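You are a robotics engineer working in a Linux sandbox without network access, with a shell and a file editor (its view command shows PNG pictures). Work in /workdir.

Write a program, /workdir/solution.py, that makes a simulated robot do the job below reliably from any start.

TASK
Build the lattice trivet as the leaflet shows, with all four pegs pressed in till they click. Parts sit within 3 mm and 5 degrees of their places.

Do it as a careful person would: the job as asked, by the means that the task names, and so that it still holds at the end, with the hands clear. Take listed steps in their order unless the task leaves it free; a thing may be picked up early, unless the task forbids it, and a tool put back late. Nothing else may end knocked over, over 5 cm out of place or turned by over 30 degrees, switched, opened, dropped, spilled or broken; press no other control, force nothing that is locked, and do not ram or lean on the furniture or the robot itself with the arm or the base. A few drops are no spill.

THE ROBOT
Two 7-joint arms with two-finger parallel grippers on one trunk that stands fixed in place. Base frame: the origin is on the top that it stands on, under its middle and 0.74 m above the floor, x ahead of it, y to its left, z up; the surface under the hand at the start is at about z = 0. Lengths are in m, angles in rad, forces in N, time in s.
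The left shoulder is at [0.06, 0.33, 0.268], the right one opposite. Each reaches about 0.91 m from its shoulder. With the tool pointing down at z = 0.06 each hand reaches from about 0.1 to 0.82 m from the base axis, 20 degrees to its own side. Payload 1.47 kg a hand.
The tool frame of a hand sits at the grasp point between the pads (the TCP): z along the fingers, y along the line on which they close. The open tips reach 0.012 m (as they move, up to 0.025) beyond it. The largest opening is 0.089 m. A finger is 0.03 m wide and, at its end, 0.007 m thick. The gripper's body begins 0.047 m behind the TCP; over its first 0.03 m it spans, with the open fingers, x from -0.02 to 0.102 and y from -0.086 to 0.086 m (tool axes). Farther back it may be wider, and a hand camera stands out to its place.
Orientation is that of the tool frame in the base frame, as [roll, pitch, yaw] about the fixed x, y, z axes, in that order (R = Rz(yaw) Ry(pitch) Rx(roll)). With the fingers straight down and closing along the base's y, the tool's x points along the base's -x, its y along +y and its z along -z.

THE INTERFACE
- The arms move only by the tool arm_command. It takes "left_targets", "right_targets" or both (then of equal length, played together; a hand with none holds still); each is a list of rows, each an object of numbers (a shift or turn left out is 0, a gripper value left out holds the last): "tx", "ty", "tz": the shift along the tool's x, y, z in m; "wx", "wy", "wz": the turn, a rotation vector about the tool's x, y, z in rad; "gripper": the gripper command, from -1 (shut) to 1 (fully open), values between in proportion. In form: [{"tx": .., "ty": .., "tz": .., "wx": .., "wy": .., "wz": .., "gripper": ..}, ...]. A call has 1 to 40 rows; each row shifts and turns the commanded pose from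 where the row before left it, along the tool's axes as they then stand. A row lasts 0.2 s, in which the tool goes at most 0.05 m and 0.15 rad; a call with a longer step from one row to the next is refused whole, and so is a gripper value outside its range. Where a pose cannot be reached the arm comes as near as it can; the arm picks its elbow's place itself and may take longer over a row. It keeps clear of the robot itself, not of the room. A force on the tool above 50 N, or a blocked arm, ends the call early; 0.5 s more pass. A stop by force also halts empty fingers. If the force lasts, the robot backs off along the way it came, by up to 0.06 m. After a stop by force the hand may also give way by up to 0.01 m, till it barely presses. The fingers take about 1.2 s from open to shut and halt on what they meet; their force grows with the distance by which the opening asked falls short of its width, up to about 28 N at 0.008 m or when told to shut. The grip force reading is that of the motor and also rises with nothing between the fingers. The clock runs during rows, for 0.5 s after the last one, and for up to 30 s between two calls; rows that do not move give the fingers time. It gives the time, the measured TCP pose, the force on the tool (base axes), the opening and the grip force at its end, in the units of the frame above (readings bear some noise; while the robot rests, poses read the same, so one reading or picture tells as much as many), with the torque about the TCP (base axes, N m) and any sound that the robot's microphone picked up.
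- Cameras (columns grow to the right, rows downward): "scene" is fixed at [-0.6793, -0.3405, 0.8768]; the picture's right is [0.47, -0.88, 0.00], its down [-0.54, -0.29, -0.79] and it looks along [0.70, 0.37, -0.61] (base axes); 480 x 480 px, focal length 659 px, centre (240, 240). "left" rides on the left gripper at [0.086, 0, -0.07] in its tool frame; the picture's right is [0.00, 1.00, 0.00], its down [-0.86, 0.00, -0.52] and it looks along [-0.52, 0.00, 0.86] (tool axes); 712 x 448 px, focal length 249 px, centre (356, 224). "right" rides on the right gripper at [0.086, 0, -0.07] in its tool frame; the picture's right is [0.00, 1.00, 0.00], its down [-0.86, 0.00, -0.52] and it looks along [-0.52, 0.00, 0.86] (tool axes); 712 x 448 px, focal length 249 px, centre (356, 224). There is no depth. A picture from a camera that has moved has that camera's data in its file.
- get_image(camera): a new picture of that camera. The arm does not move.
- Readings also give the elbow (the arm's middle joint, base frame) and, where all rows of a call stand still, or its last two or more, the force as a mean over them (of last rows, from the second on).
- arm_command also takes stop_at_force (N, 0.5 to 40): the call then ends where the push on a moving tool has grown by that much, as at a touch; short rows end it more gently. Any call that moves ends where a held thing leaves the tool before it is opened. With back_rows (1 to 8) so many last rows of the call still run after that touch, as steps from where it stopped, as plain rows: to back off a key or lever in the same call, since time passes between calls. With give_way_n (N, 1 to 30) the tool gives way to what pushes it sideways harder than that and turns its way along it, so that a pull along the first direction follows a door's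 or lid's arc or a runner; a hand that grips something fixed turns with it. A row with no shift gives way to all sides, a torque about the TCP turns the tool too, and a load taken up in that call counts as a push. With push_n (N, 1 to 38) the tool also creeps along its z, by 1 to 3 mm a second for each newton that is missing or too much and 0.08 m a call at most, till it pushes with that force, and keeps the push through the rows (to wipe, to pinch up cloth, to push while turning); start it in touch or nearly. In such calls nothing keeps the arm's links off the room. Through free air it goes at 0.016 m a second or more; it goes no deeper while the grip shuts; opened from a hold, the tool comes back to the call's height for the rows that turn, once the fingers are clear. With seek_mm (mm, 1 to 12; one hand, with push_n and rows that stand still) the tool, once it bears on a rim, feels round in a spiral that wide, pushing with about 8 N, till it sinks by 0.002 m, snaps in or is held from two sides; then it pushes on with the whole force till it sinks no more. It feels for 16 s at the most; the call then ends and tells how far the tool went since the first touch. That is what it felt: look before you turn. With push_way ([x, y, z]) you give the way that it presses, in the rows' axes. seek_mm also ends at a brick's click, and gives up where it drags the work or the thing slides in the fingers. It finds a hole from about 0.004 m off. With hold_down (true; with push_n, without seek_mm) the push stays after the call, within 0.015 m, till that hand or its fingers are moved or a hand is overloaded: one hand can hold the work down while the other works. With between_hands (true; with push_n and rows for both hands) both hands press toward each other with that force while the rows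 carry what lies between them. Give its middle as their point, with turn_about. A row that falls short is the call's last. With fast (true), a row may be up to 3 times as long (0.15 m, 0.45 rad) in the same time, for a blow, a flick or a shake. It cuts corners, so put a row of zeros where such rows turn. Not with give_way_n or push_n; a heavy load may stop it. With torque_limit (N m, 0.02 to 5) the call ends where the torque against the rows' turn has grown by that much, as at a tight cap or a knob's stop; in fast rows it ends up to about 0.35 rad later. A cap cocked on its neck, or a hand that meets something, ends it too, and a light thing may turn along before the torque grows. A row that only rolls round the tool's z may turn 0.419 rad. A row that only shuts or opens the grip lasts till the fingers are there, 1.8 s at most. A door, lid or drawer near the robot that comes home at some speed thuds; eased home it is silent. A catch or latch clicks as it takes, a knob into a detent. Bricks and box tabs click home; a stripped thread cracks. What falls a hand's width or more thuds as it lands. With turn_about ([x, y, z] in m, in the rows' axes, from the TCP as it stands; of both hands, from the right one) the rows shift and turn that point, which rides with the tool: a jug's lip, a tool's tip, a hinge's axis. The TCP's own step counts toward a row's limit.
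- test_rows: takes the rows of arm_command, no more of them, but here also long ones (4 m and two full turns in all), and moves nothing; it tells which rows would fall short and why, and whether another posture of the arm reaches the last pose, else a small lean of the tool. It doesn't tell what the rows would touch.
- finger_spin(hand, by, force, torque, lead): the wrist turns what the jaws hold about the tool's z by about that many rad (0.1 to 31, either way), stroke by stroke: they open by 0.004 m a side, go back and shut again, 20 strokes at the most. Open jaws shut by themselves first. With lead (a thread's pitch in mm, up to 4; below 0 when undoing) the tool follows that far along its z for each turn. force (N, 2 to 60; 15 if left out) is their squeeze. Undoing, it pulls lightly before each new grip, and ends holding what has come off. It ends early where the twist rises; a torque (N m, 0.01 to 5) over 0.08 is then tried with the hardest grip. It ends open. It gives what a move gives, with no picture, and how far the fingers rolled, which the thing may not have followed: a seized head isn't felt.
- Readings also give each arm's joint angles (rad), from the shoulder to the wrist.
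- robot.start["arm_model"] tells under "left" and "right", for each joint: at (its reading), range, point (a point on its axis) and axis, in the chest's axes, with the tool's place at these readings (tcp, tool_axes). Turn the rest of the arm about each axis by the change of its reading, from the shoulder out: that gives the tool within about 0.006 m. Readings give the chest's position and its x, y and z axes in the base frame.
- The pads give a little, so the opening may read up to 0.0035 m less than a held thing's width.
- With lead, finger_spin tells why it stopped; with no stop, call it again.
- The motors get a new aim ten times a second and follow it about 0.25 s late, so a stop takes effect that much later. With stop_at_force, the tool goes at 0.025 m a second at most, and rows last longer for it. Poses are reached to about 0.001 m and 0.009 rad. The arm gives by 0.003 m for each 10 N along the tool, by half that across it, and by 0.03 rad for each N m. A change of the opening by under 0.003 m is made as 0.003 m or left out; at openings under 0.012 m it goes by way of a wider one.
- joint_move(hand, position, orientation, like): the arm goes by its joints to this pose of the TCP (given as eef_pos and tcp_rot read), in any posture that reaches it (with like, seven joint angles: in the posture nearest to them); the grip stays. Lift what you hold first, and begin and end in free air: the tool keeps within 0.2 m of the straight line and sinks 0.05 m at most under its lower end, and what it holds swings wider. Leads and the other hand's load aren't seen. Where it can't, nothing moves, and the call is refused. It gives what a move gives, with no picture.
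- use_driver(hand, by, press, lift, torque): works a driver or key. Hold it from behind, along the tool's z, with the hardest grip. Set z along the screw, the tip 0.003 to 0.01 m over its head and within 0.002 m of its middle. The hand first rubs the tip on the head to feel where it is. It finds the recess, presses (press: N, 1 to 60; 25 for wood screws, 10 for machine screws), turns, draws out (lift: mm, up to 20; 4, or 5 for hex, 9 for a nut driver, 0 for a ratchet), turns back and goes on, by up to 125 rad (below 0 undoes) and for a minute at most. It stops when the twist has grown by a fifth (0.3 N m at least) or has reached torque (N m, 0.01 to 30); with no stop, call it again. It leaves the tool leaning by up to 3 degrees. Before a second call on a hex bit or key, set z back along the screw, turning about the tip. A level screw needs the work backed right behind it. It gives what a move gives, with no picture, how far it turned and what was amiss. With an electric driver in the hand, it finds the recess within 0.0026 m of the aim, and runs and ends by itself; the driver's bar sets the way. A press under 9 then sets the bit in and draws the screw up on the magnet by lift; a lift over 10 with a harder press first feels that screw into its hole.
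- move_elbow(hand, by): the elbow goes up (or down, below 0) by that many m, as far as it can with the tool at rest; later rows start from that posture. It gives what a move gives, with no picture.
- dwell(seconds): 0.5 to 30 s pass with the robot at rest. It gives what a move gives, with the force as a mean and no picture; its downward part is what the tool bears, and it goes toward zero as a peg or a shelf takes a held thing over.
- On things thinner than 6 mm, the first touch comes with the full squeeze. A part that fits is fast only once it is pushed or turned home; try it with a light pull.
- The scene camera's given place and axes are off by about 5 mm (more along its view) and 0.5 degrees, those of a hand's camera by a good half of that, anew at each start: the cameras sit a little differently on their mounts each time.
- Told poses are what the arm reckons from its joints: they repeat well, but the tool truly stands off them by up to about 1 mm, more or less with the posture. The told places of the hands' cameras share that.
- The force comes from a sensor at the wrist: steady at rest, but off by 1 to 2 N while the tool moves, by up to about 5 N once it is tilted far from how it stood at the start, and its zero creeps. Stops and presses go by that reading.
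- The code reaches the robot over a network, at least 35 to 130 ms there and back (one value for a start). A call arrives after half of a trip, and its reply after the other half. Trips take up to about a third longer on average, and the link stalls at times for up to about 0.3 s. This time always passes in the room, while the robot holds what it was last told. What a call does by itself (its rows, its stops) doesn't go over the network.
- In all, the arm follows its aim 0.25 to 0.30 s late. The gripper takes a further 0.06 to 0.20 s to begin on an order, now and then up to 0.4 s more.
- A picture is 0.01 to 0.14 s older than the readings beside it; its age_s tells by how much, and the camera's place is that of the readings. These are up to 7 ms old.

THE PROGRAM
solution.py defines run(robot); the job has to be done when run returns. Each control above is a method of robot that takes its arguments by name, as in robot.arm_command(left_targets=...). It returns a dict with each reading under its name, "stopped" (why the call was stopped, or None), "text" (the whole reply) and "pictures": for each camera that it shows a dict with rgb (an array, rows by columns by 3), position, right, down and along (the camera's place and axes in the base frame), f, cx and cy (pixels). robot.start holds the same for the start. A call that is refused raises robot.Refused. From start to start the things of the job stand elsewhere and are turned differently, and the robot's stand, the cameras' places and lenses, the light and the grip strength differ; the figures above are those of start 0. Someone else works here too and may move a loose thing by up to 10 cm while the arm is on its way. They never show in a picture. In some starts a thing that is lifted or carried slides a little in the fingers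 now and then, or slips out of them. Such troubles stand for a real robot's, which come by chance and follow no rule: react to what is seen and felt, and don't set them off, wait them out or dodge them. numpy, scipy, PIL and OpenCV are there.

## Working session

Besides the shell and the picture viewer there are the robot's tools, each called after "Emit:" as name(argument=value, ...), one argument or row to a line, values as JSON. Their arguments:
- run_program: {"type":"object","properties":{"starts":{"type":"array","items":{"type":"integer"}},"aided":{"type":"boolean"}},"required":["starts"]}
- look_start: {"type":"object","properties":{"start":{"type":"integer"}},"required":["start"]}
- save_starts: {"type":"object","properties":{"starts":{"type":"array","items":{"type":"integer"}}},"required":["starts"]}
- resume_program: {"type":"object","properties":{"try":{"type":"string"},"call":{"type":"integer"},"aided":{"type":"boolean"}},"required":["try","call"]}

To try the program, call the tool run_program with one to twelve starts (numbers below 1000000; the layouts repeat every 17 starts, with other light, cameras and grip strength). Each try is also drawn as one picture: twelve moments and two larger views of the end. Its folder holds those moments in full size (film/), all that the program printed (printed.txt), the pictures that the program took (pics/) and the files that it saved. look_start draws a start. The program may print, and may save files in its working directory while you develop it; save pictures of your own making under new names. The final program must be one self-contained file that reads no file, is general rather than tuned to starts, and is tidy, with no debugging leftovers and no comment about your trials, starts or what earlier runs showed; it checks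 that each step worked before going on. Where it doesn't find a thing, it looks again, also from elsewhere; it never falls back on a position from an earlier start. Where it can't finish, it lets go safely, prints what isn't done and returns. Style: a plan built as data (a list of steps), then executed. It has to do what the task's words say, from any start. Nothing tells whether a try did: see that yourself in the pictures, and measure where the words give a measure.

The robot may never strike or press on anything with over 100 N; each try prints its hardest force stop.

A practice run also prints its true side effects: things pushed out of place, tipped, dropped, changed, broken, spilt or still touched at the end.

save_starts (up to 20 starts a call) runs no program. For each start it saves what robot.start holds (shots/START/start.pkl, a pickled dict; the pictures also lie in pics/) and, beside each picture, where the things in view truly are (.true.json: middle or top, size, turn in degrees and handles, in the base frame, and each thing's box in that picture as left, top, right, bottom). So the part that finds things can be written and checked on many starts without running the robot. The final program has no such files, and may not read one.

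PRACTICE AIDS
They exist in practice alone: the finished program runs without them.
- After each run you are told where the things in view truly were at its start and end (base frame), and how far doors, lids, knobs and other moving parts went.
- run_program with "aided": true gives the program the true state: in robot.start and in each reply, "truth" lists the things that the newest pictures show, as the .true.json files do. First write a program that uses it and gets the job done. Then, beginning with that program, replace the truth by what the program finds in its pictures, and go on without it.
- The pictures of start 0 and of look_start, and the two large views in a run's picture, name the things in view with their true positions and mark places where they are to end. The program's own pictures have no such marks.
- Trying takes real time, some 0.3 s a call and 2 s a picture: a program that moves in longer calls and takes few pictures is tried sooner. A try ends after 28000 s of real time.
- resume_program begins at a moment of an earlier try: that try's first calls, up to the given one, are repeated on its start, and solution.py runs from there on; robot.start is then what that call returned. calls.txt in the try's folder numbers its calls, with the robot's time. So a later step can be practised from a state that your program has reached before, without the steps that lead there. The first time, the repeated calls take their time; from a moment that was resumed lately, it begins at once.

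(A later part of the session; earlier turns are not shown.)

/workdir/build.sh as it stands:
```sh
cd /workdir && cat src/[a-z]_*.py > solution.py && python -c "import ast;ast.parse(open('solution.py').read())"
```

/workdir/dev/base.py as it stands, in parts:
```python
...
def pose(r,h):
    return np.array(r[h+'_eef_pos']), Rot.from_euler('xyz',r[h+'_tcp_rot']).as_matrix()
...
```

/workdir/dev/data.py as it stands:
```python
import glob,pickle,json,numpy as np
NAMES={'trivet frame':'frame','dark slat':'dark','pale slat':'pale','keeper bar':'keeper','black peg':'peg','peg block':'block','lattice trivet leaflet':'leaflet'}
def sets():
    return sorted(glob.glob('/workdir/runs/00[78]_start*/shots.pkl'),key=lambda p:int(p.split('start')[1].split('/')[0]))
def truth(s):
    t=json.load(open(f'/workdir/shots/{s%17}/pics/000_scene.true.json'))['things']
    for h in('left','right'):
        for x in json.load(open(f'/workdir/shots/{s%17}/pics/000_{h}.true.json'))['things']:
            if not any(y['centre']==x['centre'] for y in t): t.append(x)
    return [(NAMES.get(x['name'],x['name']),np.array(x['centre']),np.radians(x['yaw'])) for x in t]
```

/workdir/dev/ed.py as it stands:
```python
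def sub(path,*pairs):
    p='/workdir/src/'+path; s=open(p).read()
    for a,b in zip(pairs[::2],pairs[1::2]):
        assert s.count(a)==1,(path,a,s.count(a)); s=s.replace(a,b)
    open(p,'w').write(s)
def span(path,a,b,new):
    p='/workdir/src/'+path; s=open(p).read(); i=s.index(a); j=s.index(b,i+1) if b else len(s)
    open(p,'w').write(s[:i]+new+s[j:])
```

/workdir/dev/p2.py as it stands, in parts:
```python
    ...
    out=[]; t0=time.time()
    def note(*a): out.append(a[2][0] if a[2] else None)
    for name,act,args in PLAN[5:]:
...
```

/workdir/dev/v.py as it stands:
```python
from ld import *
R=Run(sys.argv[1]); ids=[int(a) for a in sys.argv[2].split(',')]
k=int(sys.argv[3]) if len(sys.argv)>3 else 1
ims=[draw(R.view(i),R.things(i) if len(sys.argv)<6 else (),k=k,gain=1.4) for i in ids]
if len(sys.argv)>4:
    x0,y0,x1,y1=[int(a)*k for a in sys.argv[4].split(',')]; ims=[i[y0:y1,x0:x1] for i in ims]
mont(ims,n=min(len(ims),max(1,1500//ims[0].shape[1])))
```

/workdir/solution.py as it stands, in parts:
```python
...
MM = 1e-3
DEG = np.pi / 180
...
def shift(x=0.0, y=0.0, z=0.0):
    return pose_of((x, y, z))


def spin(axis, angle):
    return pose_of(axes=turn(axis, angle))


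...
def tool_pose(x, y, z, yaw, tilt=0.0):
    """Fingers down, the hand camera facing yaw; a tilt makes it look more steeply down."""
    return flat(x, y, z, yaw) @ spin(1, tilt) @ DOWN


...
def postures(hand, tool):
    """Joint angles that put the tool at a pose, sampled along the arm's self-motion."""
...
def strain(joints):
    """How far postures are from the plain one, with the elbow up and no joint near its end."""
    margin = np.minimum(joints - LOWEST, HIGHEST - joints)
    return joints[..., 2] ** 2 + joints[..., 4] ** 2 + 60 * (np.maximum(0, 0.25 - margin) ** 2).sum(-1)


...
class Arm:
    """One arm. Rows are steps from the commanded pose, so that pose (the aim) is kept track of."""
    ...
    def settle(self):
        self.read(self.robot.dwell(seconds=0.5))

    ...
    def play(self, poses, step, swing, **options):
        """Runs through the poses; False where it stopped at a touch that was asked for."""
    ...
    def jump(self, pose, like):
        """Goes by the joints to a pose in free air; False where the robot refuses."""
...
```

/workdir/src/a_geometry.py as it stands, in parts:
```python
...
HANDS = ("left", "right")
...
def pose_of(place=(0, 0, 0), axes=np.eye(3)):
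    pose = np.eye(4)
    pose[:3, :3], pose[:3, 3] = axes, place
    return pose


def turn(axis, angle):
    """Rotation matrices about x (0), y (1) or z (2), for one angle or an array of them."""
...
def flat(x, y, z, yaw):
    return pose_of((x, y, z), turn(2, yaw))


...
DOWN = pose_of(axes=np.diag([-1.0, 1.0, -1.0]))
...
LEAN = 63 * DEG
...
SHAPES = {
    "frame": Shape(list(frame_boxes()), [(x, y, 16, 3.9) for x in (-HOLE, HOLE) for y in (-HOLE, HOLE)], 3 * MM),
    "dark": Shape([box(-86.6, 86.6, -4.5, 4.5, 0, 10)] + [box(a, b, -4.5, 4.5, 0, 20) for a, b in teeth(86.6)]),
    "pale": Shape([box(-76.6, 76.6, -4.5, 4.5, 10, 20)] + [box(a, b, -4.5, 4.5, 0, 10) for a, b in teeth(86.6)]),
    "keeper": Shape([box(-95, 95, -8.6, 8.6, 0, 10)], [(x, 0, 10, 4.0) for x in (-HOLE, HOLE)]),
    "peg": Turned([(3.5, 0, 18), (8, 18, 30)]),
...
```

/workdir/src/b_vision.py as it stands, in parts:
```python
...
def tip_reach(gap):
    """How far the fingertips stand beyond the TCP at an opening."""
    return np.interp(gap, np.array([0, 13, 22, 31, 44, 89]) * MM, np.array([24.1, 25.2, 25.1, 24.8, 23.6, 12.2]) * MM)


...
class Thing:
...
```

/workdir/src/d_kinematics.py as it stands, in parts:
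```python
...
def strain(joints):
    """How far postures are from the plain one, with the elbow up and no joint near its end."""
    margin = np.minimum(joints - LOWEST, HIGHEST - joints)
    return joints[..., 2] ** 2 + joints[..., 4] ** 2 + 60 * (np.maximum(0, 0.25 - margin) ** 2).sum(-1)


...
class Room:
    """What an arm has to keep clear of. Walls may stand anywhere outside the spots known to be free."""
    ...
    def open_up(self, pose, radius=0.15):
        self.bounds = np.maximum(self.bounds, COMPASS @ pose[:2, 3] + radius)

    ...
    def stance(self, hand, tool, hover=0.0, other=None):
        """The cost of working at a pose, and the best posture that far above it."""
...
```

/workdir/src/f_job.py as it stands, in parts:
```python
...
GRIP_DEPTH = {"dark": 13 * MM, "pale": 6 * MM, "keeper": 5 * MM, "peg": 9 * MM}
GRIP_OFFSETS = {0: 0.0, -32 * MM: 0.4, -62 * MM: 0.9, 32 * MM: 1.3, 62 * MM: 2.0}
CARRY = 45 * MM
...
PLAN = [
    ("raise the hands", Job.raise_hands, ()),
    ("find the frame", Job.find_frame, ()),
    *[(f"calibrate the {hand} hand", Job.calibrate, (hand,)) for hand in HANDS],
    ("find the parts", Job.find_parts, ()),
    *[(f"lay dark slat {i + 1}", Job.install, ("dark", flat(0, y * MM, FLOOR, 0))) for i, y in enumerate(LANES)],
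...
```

```bash
cd /workdir && sed -i 's/def note(\*a): out.append(a\[2\]\[0\] if a\[2\] else None)/import ld; ld.note=lambda *a: out.append(a[2][0] if a[2] else None)/' dev/p2.py && cat > dev/lg.sh <<'EOF'
#!/bin/sh
# usage: lg.sh RUNGLOB [pattern]
d=$(ls -d /workdir/runs/$1* | tail -1)
grep -E "${2:-.}" $d/log.txt | grep -vE "${3:-jump|plan}" | cut -c1-${4:-170}
EOF
chmod +x dev/lg.sh; sh build.sh
```

```text
(no output)
```

Emit:
run_program(
  starts=[5],
)

```text
start 5: the program ran to its end; ended at 703 s after 607 calls; force stops 0; side effects: none; picture: runs/016_start5/film.png
truly, at the start (base frame, m): trivet frame middle [0.314, 0.167, 0.013], turned -125.0 degrees; dark slat middle [0.438, 0.237, 0.01], turned -45.0 degrees; pale slat middle [0.206, 0.035, 0.01], turned -44.0 degrees; dark slat middle [0.412, 0.321, 0.01], turned -49.0 degrees; pale slat middle [0.198, -0.038, 0.01], turned -50.0 degrees; dark slat middle [0.463, 0.338, 0.01], turned -52.0 degrees; pale slat middle [0.202, -0.111, 0.01], turned -44.0 degrees; dark slat middle [0.523, 0.335, 0.01], turned -49.0 degrees; pale slat middle [0.129, -0.08, 0.01], turned -45.0 degrees; keeper bar middle [0.547, 0.398, 0.005], turned -50.0 degrees; keeper bar middle [0.098, -0.153, 0.005], turned -21.0 degrees; black peg middle [0.475, 0.051, 0.019], turned -146.0 degrees; black peg middle [0.434, 0.023, 0.019], turned -146.0 degrees; black peg middle [0.393, -0.006, 0.019], turned -146.0 degrees; black peg middle [0.352, -0.034, 0.019], turned -146.0 degrees; lattice trivet leaflet middle [0.551, -0.083, 0.133], turned -136.0 degrees
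truly, at the end (base frame, m): trivet frame middle [0.314, 0.166, 0.013], turned -125.0 degrees; dark slat middle [0.275, 0.193, 0.016], turned -125.0 degrees; pale slat middle [0.341, 0.205, 0.016], turned -35.0 degrees; dark slat middle [0.301, 0.175, 0.016], turned -125.0 degrees; pale slat middle [0.325, 0.178, 0.026], turned -35.0 degrees; dark slat middle [0.327, 0.157, 0.016], turned -125.0 degrees; pale slat middle [0.305, 0.153, 0.016], turned -35.0 degrees; dark slat middle [0.353, 0.139, 0.016], turned 55.0 degrees; pale slat middle [0.287, 0.126, 0.016], turned -35.0 degrees; keeper bar middle [0.102, -0.152, 0.015], turned 159.0 degrees; keeper bar middle [0.098, -0.153, 0.005], turned -21.0 degrees; black peg middle [0.475, 0.051, 0.019], turned -146.0 degrees; black peg middle [0.434, 0.023, 0.019], turned -146.0 degrees; black peg middle [0.393, -0.006, 0.019], turned -146.0 degrees; black peg middle [0.352, -0.034, 0.019], turned -146.0 degrees; peg block middle [0.413, 0.009, 0.009], turned -146.0 degrees
real 652 views 84
```

```bash
cd /workdir && dev/lg.sh 016 'STEP|TROUBLE|press|seated|entered|!|test|refused|no way|cannot|Error' | head -90
```

```text
[0|0] STEP raise the hands
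[0|2] STEP find the frame
[3|14] STEP calibrate the left hand
[6|29] STEP calibrate the right hand
[9|49] STEP find the parts
[12|66] STEP lay dark slat 1
[16|103] entered False [0.1 0.1 0.2] [  1.31  -0.19  23.65  -4.44 -65.17   1.71]
[16|104] entered False [-0.1  0.2  0. ] [-0.07 -0.1  17.26 -2.12 -3.18  0.66]
[16|105] entered False [-0.1  0.2 -0.1] [ 0.15 -0.33  1.06 -2.12 -3.18  0.66]
[17|116] press True 0.6007 [-0.3 -0.2  0.6]
[18|120] seated (0.83, 254) [ -0.3   -0.1    0.25   1.86 -10.65  -0.22]
[18|120] STEP lay dark slat 2
[22|150] entered False [-0.1 -0.1 -0.4] [  0.48  -0.19  22.78 -29.59 -71.26  -0.16]
[22|151] entered False [ 0.3 -0.1 -0.6] [ -1.39   0.26  17.01 -27.59  -2.27   1.09]
[22|152] entered False [-0.4  0.  -0.2] [ -1.28   0.15   1.01 -27.59  -2.27   1.09]
[23|161] press True 0.3054 [-1.9  0.7  4.3]
[24|165] seated (0.72, 247) [-0.2  -0.28 -0.8   0.21 -5.83  3.11]
[24|165] STEP lay dark slat 3
[28|195] entered False [-0.3 -0.3 -0.3] [  2.     0.37  23.34  15.96 -66.89  -4.49]
[28|196] entered False [-0.1 -0.2 -0.8] [-0.13  0.33 16.7  16.19 -0.88 -3.93]
[28|197] entered False [-0.2 -0.3 -0.4] [-0.23  0.66  0.81 16.19 -0.88 -3.93]
[29|206] press True 0.2611 [-0.6 -0.2  0.4]
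[30|210] seated (0.86, 407) [-0.55  0.49  0.08 -0.78 -4.28 -1.15]
[30|210] STEP lay dark slat 4
[34|248] entered False [-0.7  0.5  0. ] [  0.12   0.55  23.19  26.4  -62.41  -0.05]
[34|249] entered True [-1.  -0.2  0.2] [-1.29  0.93 18.93 23.46 -9.4   0.58]
[34|250] entered False [-0.5 -0.1  0.3] [-2.37  0.41 18.33 26.47  7.59 -0.58]
[34|251] entered True [-0.6 -0.1 -0.4] [-2.06  0.65 17.53 28.47  5.59 -0.6 ]
[34|252] entered True [-1.1 -0.7  1.1] [-1.82  1.21  9.14 28.47  9.59 -0.63]
[35|263] press True 10.51 [-1.2  0.4  0.5]
[36|267] seated (0.64, 431) [-1.15  0.04  3.21 -3.03 23.38 -0.27]
[36|267] STEP lay pale slat 1
[40|299] entered True [-0.8 -0.1 -0.1] [ -0.32  -0.14  12.59  10.73 -38.18   2.06]
[40|300] entered False [-0.8 -0.2 -0.3] [ -0.35  -0.28  11.69  10.73 -38.18   2.06]
[40|301] entered True [-0.7 -0.2 -0.1] [ -0.44  -0.39  11.18   8.74 -32.18   1.98]
[40|302] entered False [-1.8  0.7  2.8] [-1.25 -0.17  9.66  7.78  2.81 -0.19]
[41|311] press True 0.591 [-0.9  0.2  1.1]
[42|315] seated (1.0, 202) [-0.09  0.08  0.97  3.74 13.22  4.63]
[42|315] STEP lay pale slat 2
[46|348] entered True [-0.6  0.6  0.4] [ -1.33  -0.07  14.07  -9.21 -41.51   2.2 ]
[46|349] entered False [-1.   0.4  3.7] [ -1.42  -0.06  12.55  -9.23 -29.49   0.29]
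[46|350] entered True [-0.5  0.7  0.9] [-1.49  0.01 10.13 -9.19 -6.49  0.45]
[46|351] entered False [-1.4  1.2  3.9] [-1.97  0.1  10.42 -6.18  0.5   0.52]
[47|362] press True 10.04 [-0.5 -0.1  0.4]
[48|370] seated (0.94, 200) [-2.03 -0.13 12.43  0.92  4.34  2.45]
[48|370] STEP lay pale slat 3
[52|406] entered False [-0.7  0.4 -0.6] [  0.04   0.3   11.31  32.24 -41.2   -0.23]
[52|407] entered False [-0.9  1.7 -0.2] [-1.2   1.    7.47 38.35 -1.18  1.32]
[53|414] press True 0.1402 [-0.3  0.1 -0.1]
[54|418] seated (0.93, 305) [-0.01  0.1   0.5  11.99  6.82  2.83]
[54|418] STEP lay pale slat 4
[58|454] entered True [-0.7 -0.1  1.3] [  1.44  -0.08  13.15   2.4  -50.62  -0.17]
[58|455] entered False [-0.7 -0.3  2.9] [  1.69  -0.15  12.59  -4.76 -54.64  -0.45]
[58|456] entered False [-1.1  0.   2.5] [ 0.52  0.21  9.64 -2.73 -7.64  0.06]
[59|467] press True 0.5237 [-0.7 -0.1  0.2]
[60|475] seated (0.97, 291) [ -1.2   -0.29   2.6  -13.41  20.36   4.82]
[60|475] STEP lay keeper 1
[62|495] refused it found no way there; nothing moved
[62|495] TROUBLE there is no way to the frame
[69|534] TROUBLE the part is not where it was
[77|580] TROUBLE the part is not where it was
```

```bash
cd /workdir && awk '/lay keeper 1/,0' runs/016*/log.txt | cut -c1-200 | head -60; echo; awk '/lay dark slat 4/,/lay pale slat 1/' runs/016*/log.txt | cut -c1-170
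```

```text
[60|475] STEP lay keeper 1
[60|475] plan keeper [(3.0, 'l', 0), (3.1, 'l', 0), (3.4, 'l', -32), (3.5, 'l', -32)]
[60|476] jump left [0.55 0.4  0.07] [-0.11  0.29 -0.03  2.15  0.01  0.7  -1.02] 0.0088
[61|480] see keeper 0.964 [-0.47  0.64  0.92  0.1  -1.6  -0.05] 0.03625
[61|489] grip 17.2 [-0.05 -0.17  0.29  3.59 -5.   -1.48]
[62|492] held (0.82, 193) [-0.35  0.33 -0.11  0.16  5.93  4.07]
[62|493] jump left [0.48 0.47 0.11] [-0.02  0.08 -0.3   2.33  0.03  0.73 -1.2 ] 0.03697
[62|494] jump left [0.56 0.27 0.34] [ 1.18 -0.58 -0.82  2.56  0.97 -0.31 -0.68] 0.04978
[62|495] refused it found no way there; nothing moved
[62|495] TROUBLE there is no way to the frame
[62|496] jump left [0.52 0.31 0.41] [ 0.44 -0.67 -0.43  2.49  0.5   0.43 -0.48] 0.01095
[62|497] jump left [0.38 0.42 0.36] [-0.28 -0.77 -0.05  2.42  0.08  1.17 -0.34] 0.01426
[63|500] jump left [0.38 0.31 0.36] [-0.41 -0.89  0.3   2.44  0.31  1.23 -0.23] 0.03051
[64|503] jump left [0.4  0.12 0.39] [ 0.64 -0.54 -0.06  2.19 -0.06  1.14  0.08] 0.005306
[64|504] jump left [0.3  0.12 0.36] [ 0.7  -0.83  0.05  2.45 -0.04  1.19  0.23] 0.004127
[65|507] jump left [0.36 0.34 0.36] [-0.03 -0.76  0.02  2.35 -0.03  1.38 -0.49] 0.008969
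[65|508] jump left [0.25 0.52 0.36] [-0.75 -0.7  -0.02  2.26 -0.01  1.58 -1.2 ] 0.003611
[65|510] jump right [ 0.32 -0.16  0.39] [ 0.39 -0.54  0.13  2.07  0.06  1.61 -0.98] 0.003798
[65|511] jump right [ 0.28 -0.31  0.49] [-0.49 -0.73  0.1   1.9   0.36  1.99 -1.1 ] 0.01429
[65|512] jump right [ 0.22 -0.32  0.55] [-1.36 -0.92  0.07  1.74  0.65  2.37 -1.23] 0.09878
[65|513] jump right [ 0.27 -0.29  0.56] [-2.24 -1.11  0.04  1.57  0.94  2.75 -1.36] 0.1243
[65|514] jump right [ 0.27 -0.19  0.36] [-2.21 -1.83 -0.1   2.22  0.82  2.88 -1.39] 0.08921
[66|517] jump right [ 0.27 -0.19  0.61] [-2.   -0.99 -0.04  1.24  1.27  2.85 -0.79] 0.0142
[66|518] jump right [ 0.21 -0.26  0.64] [-1.12 -0.7   0.08  1.25  0.76  2.49 -0.23] 0.07882
[66|519] jump right [ 0.31 -0.25  0.61] [-0.23 -0.41  0.2   1.25  0.25  2.14  0.34] 0.02344
[66|520] jump right [ 0.34 -0.01  0.56] [ 0.66 -0.11  0.32  1.26 -0.26  1.79  0.9 ] 0.03994
[66|521] jump right [ 0.27 -0.08  0.36] [ 0.85 -0.69  0.16  2.33 -0.19  1.3   1.02] 0.03819
[67|524] jump right [ 0.21 -0.04  0.36] [ 1.07 -0.51  0.02  2.14  0.01  1.51  0.04] 0.02901
[68|526] frame [315.02 165.94]
[68|526] found [('keeper', 0.099, -0.153), ('block', 0.413, 0.008)] True {'keeper': 1}
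[68|526] plan keeper [(0.8, 'l', 0), (0.8, 'l', 0), (1.0, 'l', 0), (1.1, 'l', 0)]
[68|527] jump right [ 0.32 -0.26  0.36] [ 0.29 -0.7  -0.02  2.26 -0.01  1.58 -1.2 ] 0.009249
[68|529] jump left [0.45 0.19 0.24] [ 0.29 -0.21  0.07  2.22 -0.04  1.14 -1.58] 0.005839
[68|530] jump left [ 0.1  -0.15  0.07] [ 1.33  0.28  0.16  2.18 -0.07  0.69 -1.96] 0.05359
[69|534] see keeper 0.456 [-1.39  0.28  1.46  0.02 -2.12 -0.6 ] 0.908
[69|534] TROUBLE the part is not where it was
[70|542] jump left [0.41 0.1  0.27] [ 0.48 -0.31  0.1   2.27  0.01  1.02 -1.15] 0.007348
[70|543] jump left [0.38 0.42 0.36] [-0.28 -0.77 -0.05  2.42  0.08  1.17 -0.34] 0.01626
[71|546] jump left [0.38 0.31 0.36] [-0.41 -0.89  0.3   2.44  0.31  1.23 -0.23] 0.02851
[72|549] jump left [0.4  0.12 0.39] [ 0.64 -0.54 -0.06  2.19 -0.06  1.14  0.08] 0.005385
[72|550] jump left [0.3  0.12 0.36] [ 0.7  -0.83  0.05  2.45 -0.04  1.19  0.23] 0.003926
[73|553] jump left [0.36 0.34 0.36] [-0.03 -0.77  0.01  2.35 -0.03  1.38 -0.49] 0.007223
[73|554] jump left [0.25 0.52 0.36] [-0.75 -0.7  -0.02  2.26 -0.01  1.58 -1.2 ] 0.005067
[73|556] jump right [ 0.32 -0.16  0.39] [ 0.39 -0.54  0.12  2.07  0.06  1.61 -0.98] 0.003001
[73|557] jump right [ 0.28 -0.31  0.49] [-0.48 -0.73  0.1   1.9   0.36  1.99 -1.1 ] 0.006092
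[73|558] jump right [ 0.21 -0.32  0.55] [-1.36 -0.92  0.07  1.73  0.65  2.37 -1.23] 0.09918
[73|559] jump right [ 0.27 -0.29  0.56] [-2.24 -1.11  0.04  1.57  0.94  2.75 -1.36] 0.1223
[73|560] jump right [ 0.27 -0.19  0.36] [-2.21 -1.83 -0.1   2.22  0.82  2.88 -1.39] 0.08921
[74|563] jump right [ 0.27 -0.19  0.61] [-2.   -0.99 -0.04  1.24  1.26  2.84 -0.79] 0.01133
[74|564] jump right [ 0.21 -0.26  0.64] [-1.11 -0.7   0.08  1.24  0.75  2.49 -0.23] 0.02396
[74|565] jump right [ 0.31 -0.25  0.61] [-0.23 -0.41  0.2   1.25  0.25  2.14  0.34] 0.01255
[74|566] jump right [ 0.34 -0.01  0.56] [ 0.66 -0.11  0.32  1.26 -0.26  1.79  0.9 ] 0.009942
[74|567] jump right [ 0.27 -0.08  0.36] [ 0.85 -0.69  0.16  2.33 -0.19  1.3   1.02] 0.04519
[75|570] jump right [ 0.21 -0.04  0.36] [ 1.07 -0.51  0.02  2.14  0.01  1.51  0.04] 0.02901
[76|572] frame [314.06 166.75]
[76|572] found [('block', 0.413, 0.007), ('keeper', 0.1, -0.158), ('keeper', -0.136, -0.276)] True {}
[76|572] plan keeper [(0.9, 'l', 0), (0.9, 'l', 0), (1.1, 'l', 0), (1.1, 'l', 0)]
[76|573] jump right [ 0.32 -0.26  0.36] [ 0.29 -0.7  -0.02  2.26 -0.01  1.58 -1.2 ] 0.009249
[76|575] jump left [0.45 0.19 0.25] [ 0.3  -0.2   0.06  2.21 -0.04  1.14 -0.02] 0.006642
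[76|576] jump left [ 0.1  -0.16  0.08] [ 1.36  0.29  0.13  2.15 -0.06  0.7   1.17] 0.01028

[30|210] STEP lay dark slat 4
[30|210] plan dark [(0.4, 'l', 0), (0.6, 'l', 0), (0.6, 'l', -32), (0.7, 'l', 0)]
[30|211] jump left [0.52 0.34 0.08] [-0.01  0.21 -0.    2.26  0.    0.67 -0.87] 0.007428
[31|215] see dark 0.9475 [-1.38  0.57 -0.34 -0.5  -0.48 -0.9 ] -0.7167
[31|222] grip 8.8 [-0.09  0.19 -0.46  0.6   5.   -1.94]
[32|225] held (0.94, 168) [ 0.27  0.45  0.22 -0.56 -6.62  3.79]
[32|226] jump left [0.35 0.14 0.08] [ 0.18 -0.13  0.42  2.67  0.1   0.59  1.47] 0.01138
[33|228] held (0.81, 166) [-0.03  0.02  0.04  0.21 -1.45 -0.59]
[33|228] frame (0.82, 901) [-0.24  0.37  0.1  -6.42  0.58  0.13]
[34|231] held (0.9, 165) [ 0.06 -0.03 -0.04 -0.36 -0.55 -0.35]
[34|231] frame (0.78, 822) [-0.19  0.31 -0.07 -0.74 -0.68  0.17]
[34|237] lined [-1.   -0.21 -0.19  2.29  5.62 -0.16]
[34|239] tilted [ -0.04  -0.49  29.08   2.21 -67.38  -0.49]
[34|241] tilted [ -0.13  -0.23  28.98  14.4  -65.4   -0.25]
[34|247] tilted [ -0.16  -0.07  28.89  26.4  -63.41  -0.04]
[34|248] entered False [-0.7  0.5  0. ] [  0.12   0.55  23.19  26.4  -62.41  -0.05]
[34|249] entered True [-1.  -0.2  0.2] [-1.29  0.93 18.93 23.46 -9.4   0.58]
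[34|250] entered False [-0.5 -0.1  0.3] [-2.37  0.41 18.33 26.47  7.59 -0.58]
[34|251] entered True [-0.6 -0.1 -0.4] [-2.06  0.65 17.53 28.47  5.59 -0.6 ]
[34|252] entered True [-1.1 -0.7  1.1] [-1.82  1.21  9.14 28.47  9.59 -0.63]
[35|254] held (0.48, 174) [-0.46 -0.08  0.85 -0.99  1.91  3.11]
[35|263] press True 10.51 [-1.2  0.4  0.5]
[36|267] seated (0.64, 431) [-1.15  0.04  3.21 -3.03 23.38 -0.27]
[36|267] STEP lay pale slat 1
```

View /workdir/runs/016_start5/film.png

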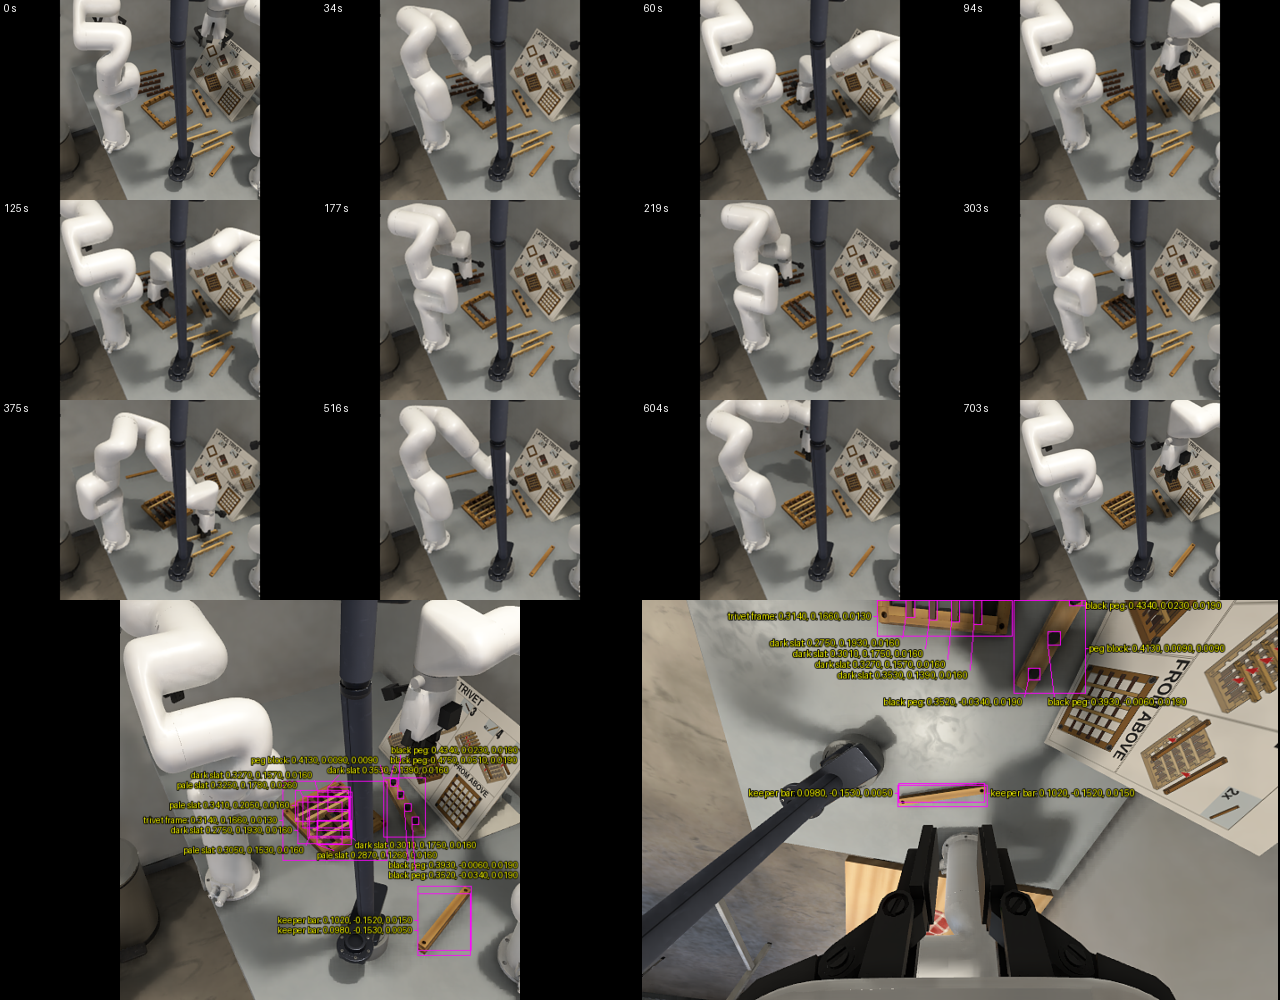

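```bash
cd /workdir && cat src/[a-e]_*.py > solution.py && cat >> solution.py <<'EOF'
def note(*a): pass
def run(robot):
    import pickle
    L=[]; rng=np.random.default_rng(1)
    a=Arm(robot,'left')
    for P in (tool_pose(0.33,0.22,0.12,145*DEG),):
        J=postures('left',P); a.jump(P,J[strain(J).argmin()]); a.settle(); a.aim=a.pose
        L.append(('jm',P,a.pose,a.pose,a.joints))
        base=a.aim
        def go(tag,g,**o):
            a.play([g],0.004 if o else 0.02,0.1,**o); p0=a.pose; a.settle(); L.append((tag,g,p0,a.pose,a.joints))
        for i in range(10): go('x',shift(0.3*MM*(i+1))@base)
        for i in range(6): go('x',shift(0.3*MM*(9-i))@base)
        for i in range(8): go('z',shift(z=-5*MM*(i+1))@base,stop_at_force=5)
        for i in range(8): go('yaw',base@spin(2,0.15*DEG*(i+1)))
        for i in range(6): go('pitch',base@spin(1,0.7*DEG*(i+1)))
        for i in range(14): go('rnd',shift(*rng.uniform(-3,3,3)*MM)@base)
    pickle.dump(L,open('q.pkl','wb'))
EOF
```

```text
(no output)
```

Emit:
run_program(
  starts=[5],
)

```text
start 5: the program ran to its end; ended at 103 s after 106 calls; force stops 0; side effects: none; picture: runs/017_start5/film.png
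truly, at the start (base frame, m): trivet frame middle [0.314, 0.167, 0.013], turned -125.0 degrees; dark slat middle [0.438, 0.237, 0.01], turned -45.0 degrees; pale slat middle [0.206, 0.035, 0.01], turned -44.0 degrees; dark slat middle [0.412, 0.321, 0.01], turned -49.0 degrees; pale slat middle [0.198, -0.038, 0.01], turned -50.0 degrees; dark slat middle [0.463, 0.338, 0.01], turned -52.0 degrees; pale slat middle [0.202, -0.111, 0.01], turned -44.0 degrees; dark slat middle [0.523, 0.335, 0.01], turned -49.0 degrees; pale slat middle [0.129, -0.08, 0.01], turned -45.0 degrees; keeper bar middle [0.547, 0.398, 0.005], turned -50.0 degrees; keeper bar middle [0.098, -0.153, 0.005], turned -21.0 degrees; black peg middle [0.475, 0.051, 0.019], turned -146.0 degrees; black peg middle [0.434, 0.023, 0.019], turned -146.0 degrees; black peg middle [0.393, -0.006, 0.019], turned -146.0 degrees; black peg middle [0.352, -0.034, 0.019], turned -146.0 degrees; lattice trivet leaflet middle [0.551, -0.083, 0.133], turned -136.0 degrees
truly, at the end (base frame, m): trivet frame middle [0.314, 0.167, 0.013], turned -125.0 degrees; dark slat middle [0.438, 0.237, 0.01], turned -45.0 degrees; pale slat middle [0.206, 0.035, 0.01], turned -44.0 degrees; dark slat middle [0.412, 0.321, 0.01], turned -49.0 degrees; pale slat middle [0.198, -0.038, 0.01], turned -50.0 degrees; dark slat middle [0.463, 0.338, 0.01], turned -52.0 degrees; pale slat middle [0.202, -0.111, 0.01], turned -44.0 degrees; dark slat middle [0.523, 0.335, 0.01], turned -49.0 degrees; pale slat middle [0.129, -0.08, 0.01], turned -45.0 degrees; keeper bar middle [0.547, 0.398, 0.005], turned -50.0 degrees; keeper bar middle [0.098, -0.153, 0.005], turned -21.0 degrees; black peg middle [0.475, 0.051, 0.019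], turned -146.0 degrees; black peg middle [0.434, 0.023, 0.019], turned -146.0 degrees; black peg middle [0.393, -0.006, 0.019], turned -146.0 degrees; black peg middle [0.352, -0.034, 0.019], turned -146.0 degrees; peg block middle [0.413, 0.009, 0.009], turned -146.0 degrees
```

```bash
cd /workdir/dev && cat > q.py <<'EOF'
from ld import *
L=pickle.load(open(glob.glob('/workdir/runs/017*/q.pkl')[0],'rb'))
o=np.array([330,220,120]); R0=L[0][1][:3,:3]
f=lambda p:' '.join(f'{v:6.2f}' for v in np.r_[p[:3,3]*1e3-o,Rotation.from_matrix(p[:3,:3]@R0.T).as_rotvec()/DEG])
for t,g,p0,p,j in L: print(f'{t:5}',f(g),'|',f(p),'|',' '.join(f'{v:4.1f}' for v in (p0-p)[:3,3]*1e3))
EOF
python q.py
```

```text
jm      0.00   0.00   0.00   0.00   0.00   0.00 |  -0.20  -0.20   0.00  -0.09  -0.29  -0.18 |  0.0  0.0  0.0
x       0.10  -0.20   0.00  -0.09  -0.29  -0.18 |  -0.20  -0.20   0.00  -0.09  -0.29  -0.18 |  0.0  0.0  0.0
x       0.40  -0.20   0.00  -0.09  -0.29  -0.18 |   0.80   0.10   0.00  -0.09  -0.29  -0.18 |  0.1  0.1  0.1
x       0.70  -0.20   0.00  -0.09  -0.29  -0.18 |   0.80   0.10   0.00  -0.09  -0.29  -0.18 |  0.0  0.0  0.0
x       1.00  -0.20   0.00  -0.09  -0.29  -0.18 |   0.80   0.10   0.00  -0.09  -0.29  -0.18 |  0.0  0.0  0.0
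x       1.30  -0.20   0.00  -0.09  -0.29  -0.18 |   0.80   0.10   0.00  -0.09  -0.29  -0.18 |  0.0  0.0  0.0
x       1.60  -0.20   0.00  -0.09  -0.29  -0.18 |   1.80   0.50  -0.20  -0.09  -0.29  -0.18 |  0.1  0.0  0.0
x       1.90  -0.20   0.00  -0.09  -0.29  -0.18 |   1.80   0.50  -0.20  -0.09  -0.29  -0.18 |  0.0  0.0  0.0
x       2.20  -0.20   0.00  -0.09  -0.29  -0.18 |   1.80   0.50  -0.20  -0.09  -0.29  -0.18 |  0.0  0.0  0.0
x       2.50  -0.20   0.00  -0.09  -0.29  -0.18 |   2.80   0.70  -0.20  -0.09  -0.29  -0.18 |  0.1  0.0  0.0
x       2.80  -0.20   0.00  -0.09  -0.29  -0.18 |   2.80   0.70  -0.20  -0.09  -0.29  -0.18 |  0.0  0.0  0.0
x       2.50  -0.20   0.00  -0.09  -0.29  -0.18 |   2.80   0.70  -0.20  -0.09  -0.29  -0.18 |  0.0  0.0  0.0
x       2.20  -0.20   0.00  -0.09  -0.29  -0.18 |   2.80   0.70  -0.20  -0.09  -0.29  -0.18 |  0.0  0.0  0.0
x       1.90  -0.20   0.00  -0.09  -0.29  -0.18 |   1.80   0.60   0.00  -0.09  -0.29  -0.18 | -0.1 -0.1  0.0
x       1.60  -0.20   0.00  -0.09  -0.29  -0.18 |   1.80   0.60   0.00  -0.09  -0.29  -0.18 | -0.1  0.0  0.0
x       1.30  -0.20   0.00  -0.09  -0.29  -0.18 |   1.80   0.60   0.00  -0.09  -0.29  -0.18 |  0.0  0.0  0.0
x       1.00  -0.20   0.00  -0.09  -0.29  -0.18 |   0.70   0.30  -0.20  -0.09  -0.29  -0.18 | -0.1 -0.1 -0.1
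z      -0.20  -0.20  -5.00  -0.09  -0.29  -0.18 |   0.00   0.80  -4.60  -0.09  -0.29  -0.18 | -0.1  0.1 -0.2
z      -0.20  -0.20 -10.00  -0.09  -0.29  -0.18 |   0.00   0.60 -10.30  -0.09  -0.29  -0.18 | -0.1  0.0 -0.1
z      -0.20  -0.20 -15.00  -0.09  -0.29  -0.18 |   0.00   0.20 -15.30  -0.09  -0.29  -0.18 | -0.2  0.0 -0.3
z      -0.20  -0.20 -20.00  -0.09  -0.29  -0.18 |   0.00   0.20 -19.80  -0.09  -0.29  -0.18 | -0.1  0.0 -0.2
z      -0.20  -0.20 -25.00  -0.09  -0.29  -0.18 |   0.10  -0.10 -25.30  -0.09  -0.29  -0.18 | -0.2  0.1 -0.3
z      -0.20  -0.20 -30.00  -0.09  -0.29  -0.18 |   0.50   0.20 -30.20  -0.09  -0.29  -0.18 | -0.1  0.1 -0.2
z      -0.20  -0.20 -35.00  -0.09  -0.29  -0.18 |   0.10   0.10 -34.80  -0.09  -0.29  -0.18 |  0.0  0.0 -0.1
z      -0.20  -0.20 -40.00  -0.09  -0.29  -0.18 |   0.30   0.30 -40.00  -0.09  -0.29  -0.18 |  0.0  0.0 -0.1
yaw    -0.20  -0.20   0.00  -0.09  -0.29  -0.33 |   0.40   0.00   0.20   0.01  -0.15  -0.18 | -0.1  0.0 -0.1
yaw    -0.20  -0.20   0.00  -0.09  -0.29  -0.48 |   0.40   0.00   0.20   0.01  -0.15  -0.18 |  0.0  0.0  0.0
yaw    -0.20  -0.20   0.00  -0.09  -0.29  -0.63 |   0.40   0.00   0.20   0.01  -0.15  -0.18 |  0.0  0.0  0.0
yaw    -0.20  -0.20   0.00  -0.09  -0.29  -0.78 |   0.40   0.00   0.20   0.01  -0.15  -0.70 |  0.0  0.0  0.0
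yaw    -0.20  -0.20   0.00  -0.09  -0.29  -0.93 |   0.40   0.00   0.20   0.01  -0.15  -0.70 |  0.0  0.0  0.0
yaw    -0.20  -0.20   0.00  -0.09  -0.29  -1.08 |   0.40   0.00   0.20   0.01  -0.15  -0.70 |  0.0  0.0  0.0
yaw    -0.20  -0.20   0.00  -0.09  -0.29  -1.23 |   0.40   0.00   0.20   0.01  -0.15  -1.21 |  0.0  0.0  0.0
yaw    -0.20  -0.20   0.00  -0.09  -0.29  -1.38 |   0.40   0.00   0.20   0.01  -0.15  -1.21 |  0.0  0.0  0.0
pitch  -0.20  -0.20   0.00  -0.49  -0.86  -0.18 |   0.10   0.20  -0.10  -0.29  -0.77  -0.18 | -0.1  0.0 -0.1
pitch  -0.20  -0.20   0.00  -0.89  -1.43  -0.18 |   0.10   0.30  -0.10  -0.77  -0.93  -0.24 |  0.0  0.0  0.0
pitch  -0.20  -0.20   0.00  -1.30  -2.01  -0.18 |   0.00   0.40  -0.20  -1.11  -1.53  -0.24 |  0.1 -0.1  0.2
pitch  -0.20  -0.20   0.00  -1.70  -2.58  -0.18 |   0.00   0.40  -0.10  -1.41  -2.16  -0.18 | -0.1  0.0 -0.1
pitch  -0.20  -0.20   0.00  -2.10  -3.15  -0.18 |  -0.10   0.40  -0.20  -1.74  -2.84  -0.17 |  0.1  0.0  0.1
pitch  -0.20  -0.20   0.00  -2.50  -3.72  -0.18 |   0.10   0.10  -0.10  -2.56  -3.60  -0.24 | -0.1  0.0  0.0
rnd    -0.13   2.50  -2.14  -0.09  -0.29  -0.18 |  -0.60   3.00  -2.50   0.03  -0.02  -0.12 |  0.2  0.0  0.2
rnd     2.49  -1.33  -0.46  -0.09  -0.29  -0.18 |   2.20  -0.90  -0.20   0.03  -0.02  -0.12 |  0.1 -0.2  0.1
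rnd     1.77  -0.74   0.30  -0.09  -0.29  -0.18 |   2.20  -0.90   0.80   0.03  -0.02  -0.12 |  0.1 -0.1  0.1
rnd    -3.03   1.32   0.23  -0.09  -0.29  -0.18 |  -2.50   1.50   0.60   0.03  -0.02  -0.12 |  0.0  0.0 -1.0
rnd    -1.22   1.53  -1.18  -0.09  -0.29  -0.18 |  -1.30   1.90  -1.00   0.03  -0.02  -0.12 |  0.2  0.0  0.1
rnd    -0.48  -2.40  -0.58  -0.09  -0.29  -0.18 |   0.10  -1.90  -0.70   0.03  -0.02  -0.12 |  0.2 -0.2  0.1
rnd    -1.98  -1.63   1.50  -0.09  -0.29  -0.18 |  -1.70  -1.40   1.50   0.03  -0.02  -0.12 | -0.1  0.1  0.0
rnd    -1.52  -0.29   2.88  -0.09  -0.29  -0.18 |  -0.90  -0.10   3.30   0.03  -0.02  -0.12 | -0.2  0.1 -0.3
rnd     2.57   1.15   0.25  -0.09  -0.29  -0.18 |   2.60   1.40   0.30   0.03  -0.02  -0.12 |  0.3  0.0  0.0
rnd    -1.54  -2.24   2.82  -0.09  -0.29  -0.18 |  -0.80  -1.90   2.50   0.03  -0.02  -0.12 | -0.3 -0.1 -0.1
rnd    -0.10  -2.50   0.74  -0.09  -0.29  -0.18 |   0.60  -2.50   0.50   0.03  -0.02  -0.12 |  0.0  0.0  1.1
rnd     1.46   0.48   2.50  -0.09  -0.29  -0.18 |   1.70   0.80   2.50   0.03  -0.02  -0.12 |  0.0  0.1  0.1
rnd    -2.96  -0.03  -0.24  -0.09  -0.29  -0.18 |  -2.70   0.50   0.00   0.03  -0.02  -0.12 |  0.2 -0.1  0.3
rnd    -2.83   0.65   2.12  -0.09  -0.29  -0.18 |  -2.70   0.60   1.70   0.03  -0.02  -0.12 |  0.0  0.0  0.1
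```

```bash
cd /workdir/dev && cat > q2.py <<'EOF'
from ld import *
L=pickle.load(open(glob.glob('/workdir/runs/017*/q.pkl')[0],'rb'))
P=np.unique(np.round([p[:3,3]*1e3 for t,g,p0,p,j in L if t in('x','z','rnd')],2),axis=0); P-=P[0]
rng=np.random.default_rng(0); K=rng.normal(size=(400000,3)); K/=np.linalg.norm(K,axis=1,keepdims=True); K*=rng.uniform(0.8,1.3,(len(K),1)); K[K[:,0]<0]*=-1
S=np.abs(np.exp(2j*np.pi*K@P.T).mean(1)); seen=[]
for i in S.argsort()[::-1][:300]:
    if all(np.linalg.norm(K[i]-k)>0.15 for k in seen): seen.append(K[i]); print(len(P),K[i],round(np.linalg.norm(K[i]),3),round(S[i],2))
    if len(seen)>5: break
EOF
python q2.py; python v.py 016 36,40 2 130,40,500,330 nofit
```

```text
28 [ 1.1  -0.38  0.01] 1.164 0.63
28 [ 0.15 -0.83 -0.6 ] 1.038 0.63
28 [ 0.83  0.49 -0.73] 1.213 0.61
28 [ 0.88  0.3  -0.11] 0.936 0.6
28 [ 0.94  0.25 -0.34] 1.032 0.6
28 [1.03 0.19 0.01] 1.045 0.59
```

View /workdir/dev/z.png

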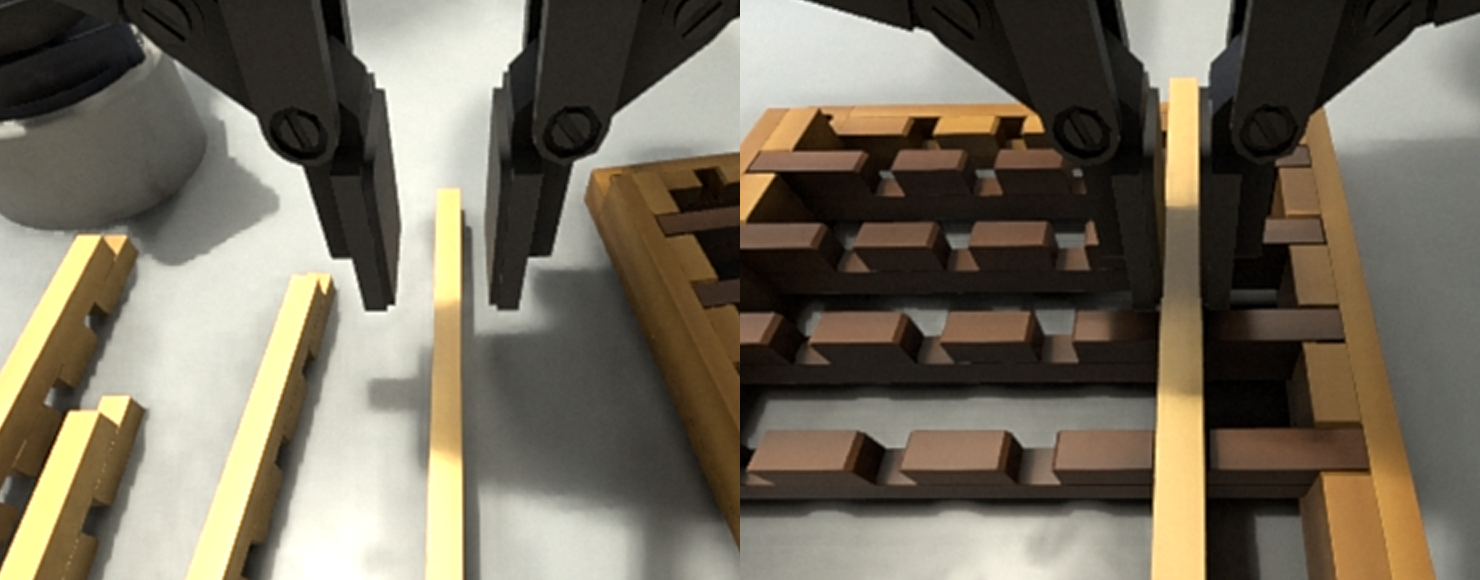

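```bash
cd /workdir && python - <<'EOF'
import sys; sys.path.insert(0,'/workdir/dev')
from ed import *
sub('d_kinematics.py','''    return joints[..., 2] ** 2 + joints[..., 4] ** 2 + 60 * (np.maximum(0, 0.25 - margin) ** 2).sum(-1)
''','''    cocked = np.maximum(0, np.abs(joints[..., 5] - 1.1) - 0.9)
    return joints[..., 2] ** 2 + joints[..., 4] ** 2 + 10 * cocked ** 2 + 60 * (np.maximum(0, 0.2 - margin) ** 2).sum(-1)
''')
EOF
cat > dev/p3.py <<'EOF'
from ld import *
from scipy.optimize import linear_sum_assignment
import pickle
def things(s):
    out=[]
    for n,c,y in truth(s):
        if n=='leaflet':
            R=turn(2,y)@turn(0,LEAN); out.append(Thing(n,pose_of(np.r_[c[:2],0]-np.r_[(R@[0,0.15,0])[:2],0],R)))
        elif n in SHAPES: out.append(Thing(n,flat(c[0],c[1],0.004*(n=='peg'),y)))
    return out
def room_of(s):
    st=pickle.load(open(f'/workdir/shots/{s}/start.pkl','rb')); T=things(s); room=Room()
    for h in HANDS: room.open_up(pose_of(st[h+'_eef_pos']))
    for t in T:
        if t.kind=='leaflet': room.leaflet=t
        else: room.open_up(t.pose)
    return room,T
if __name__=='__main__':
  for s in range(17):
    room,T=room_of(s); fr=[t for t in T if t.kind=='frame'][0]; line=f'{s:2}'
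    for kind in('dark','pale','keeper','peg'):
        slots=[a[2][1] for a in PLAN[5:] if a[2][0]==kind]; src=[t for t in T if t.kind==kind]
        if not src: continue
        sh=SHAPES[kind]; h=sh.size[2]-GRIP_DEPTH[kind]+tip_reach(sh.size[1])
        turns=np.arange(0,360,60 if kind=='peg' else 180)*DEG; offs={0:0.} if kind=='peg' else GRIP_OFFSETS
        keys=list(itertools.product(HANDS,offs))
        f=lambda P:np.array([[min(room.stance(hd,p@spin(2,a)@shift(o,0,h)@DOWN,CARRY)[0] for a in turns) for hd,o in keys] for p in P]).clip(max=99)
        A,B=f([t.pose for t in src]),f([fr.pose@p for p in slots])
        C=A[:,None]+B[None]+np.array([offs[o] for _,o in keys]); M=C.min(2); i,j=linear_sum_assignment(M**2); w=M[i,j].argmax(); k=C[i[w],j[w]].argmin()
        line+=f' | {kind} {A[i[w],k]:.1f}+{B[j[w],k]:.1f} {keys[k][0][0]}{keys[k][1]*1e3:+.0f}'
    print(line)
EOF
cd dev && python p3.py
```

```text
 0 | dark 0.0+0.0 r-32 | pale 0.3+0.0 r-32 | keeper 0.0+1.5 l-62 | peg 0.0+0.0 r+0
 1 | dark 0.0+0.2 l-32 | pale 1.8+0.0 r-32 | keeper 1.2+0.0 r+62 | peg 0.0+3.5 r+0
 2 | dark 0.0+0.0 l+0 | pale 0.0+0.0 l-32 | keeper 1.5+0.0 r+32 | peg 0.0+0.0 l+0
 3 | dark 0.0+0.0 l+0 | pale 0.2+0.0 l+0 | keeper 0.0+1.9 l-32 | peg 0.0+0.0 l+0
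 4 | dark 0.0+0.0 l+0 | pale 0.1+0.0 l+0 | keeper 0.0+0.5 l-62 | peg 0.0+0.0 r+0
 5 | dark 0.0+0.3 l+0 | pale 0.0+0.0 l-32 | keeper 0.0+3.2 l+62 | peg 0.0+0.0 r+0
 6 | dark 0.0+0.0 l+0 | pale 0.0+0.0 r-62 | keeper 0.0+4.3 l+62 | peg 0.0+0.0 l+0
 7 | dark 0.0+0.0 r+0 | pale 0.0+0.0 l-32 | keeper 0.0+0.3 l-62 | peg 0.0+0.0 r+0
 8 | dark 0.0+0.0 l+0 | pale 0.3+0.0 l+0 | keeper 0.7+0.0 l-62 | peg 0.0+0.0 r+0
 9 | dark 0.0+0.0 r+0 | pale 0.0+0.0 r-32 | keeper 1.8+0.0 r+0 | peg 0.0+0.0 r+0
10 | dark 0.0+0.0 r+0 | pale 0.0+0.0 r-32 | keeper 0.0+0.9 l-32 | peg 0.0+0.0 r+0
11 | dark 0.0+0.0 r-32 | pale 0.0+0.0 l-32 | keeper 0.0+1.6 l-62 | peg 0.0+0.0 r+0
12 | dark 1.1+2.1 l-62 | pale 0.0+0.0 r-32 | keeper 0.2+3.1 l-62 | peg 0.0+25.3 r+0
13 | dark 0.0+1.2 l+0 | pale 0.3+0.0 r-62 | keeper 0.0+7.2 l+0 | peg 0.0+0.0 r+0
14 | dark 0.0+0.3 l+0 | pale 4.5+0.0 r-62 | keeper 0.0+0.4 l-62 | peg 0.0+0.1 r+0
15 | dark 0.0+0.0 l+0 | pale 0.0+0.0 l-32 | keeper 0.0+1.2 l+0 | peg 0.0+0.0 l+0
16 | dark 0.0+0.0 l+0 | pale 0.0+0.0 r-32 | keeper 0.0+1.2 l-62 | peg 0.0+0.0 l+0
```

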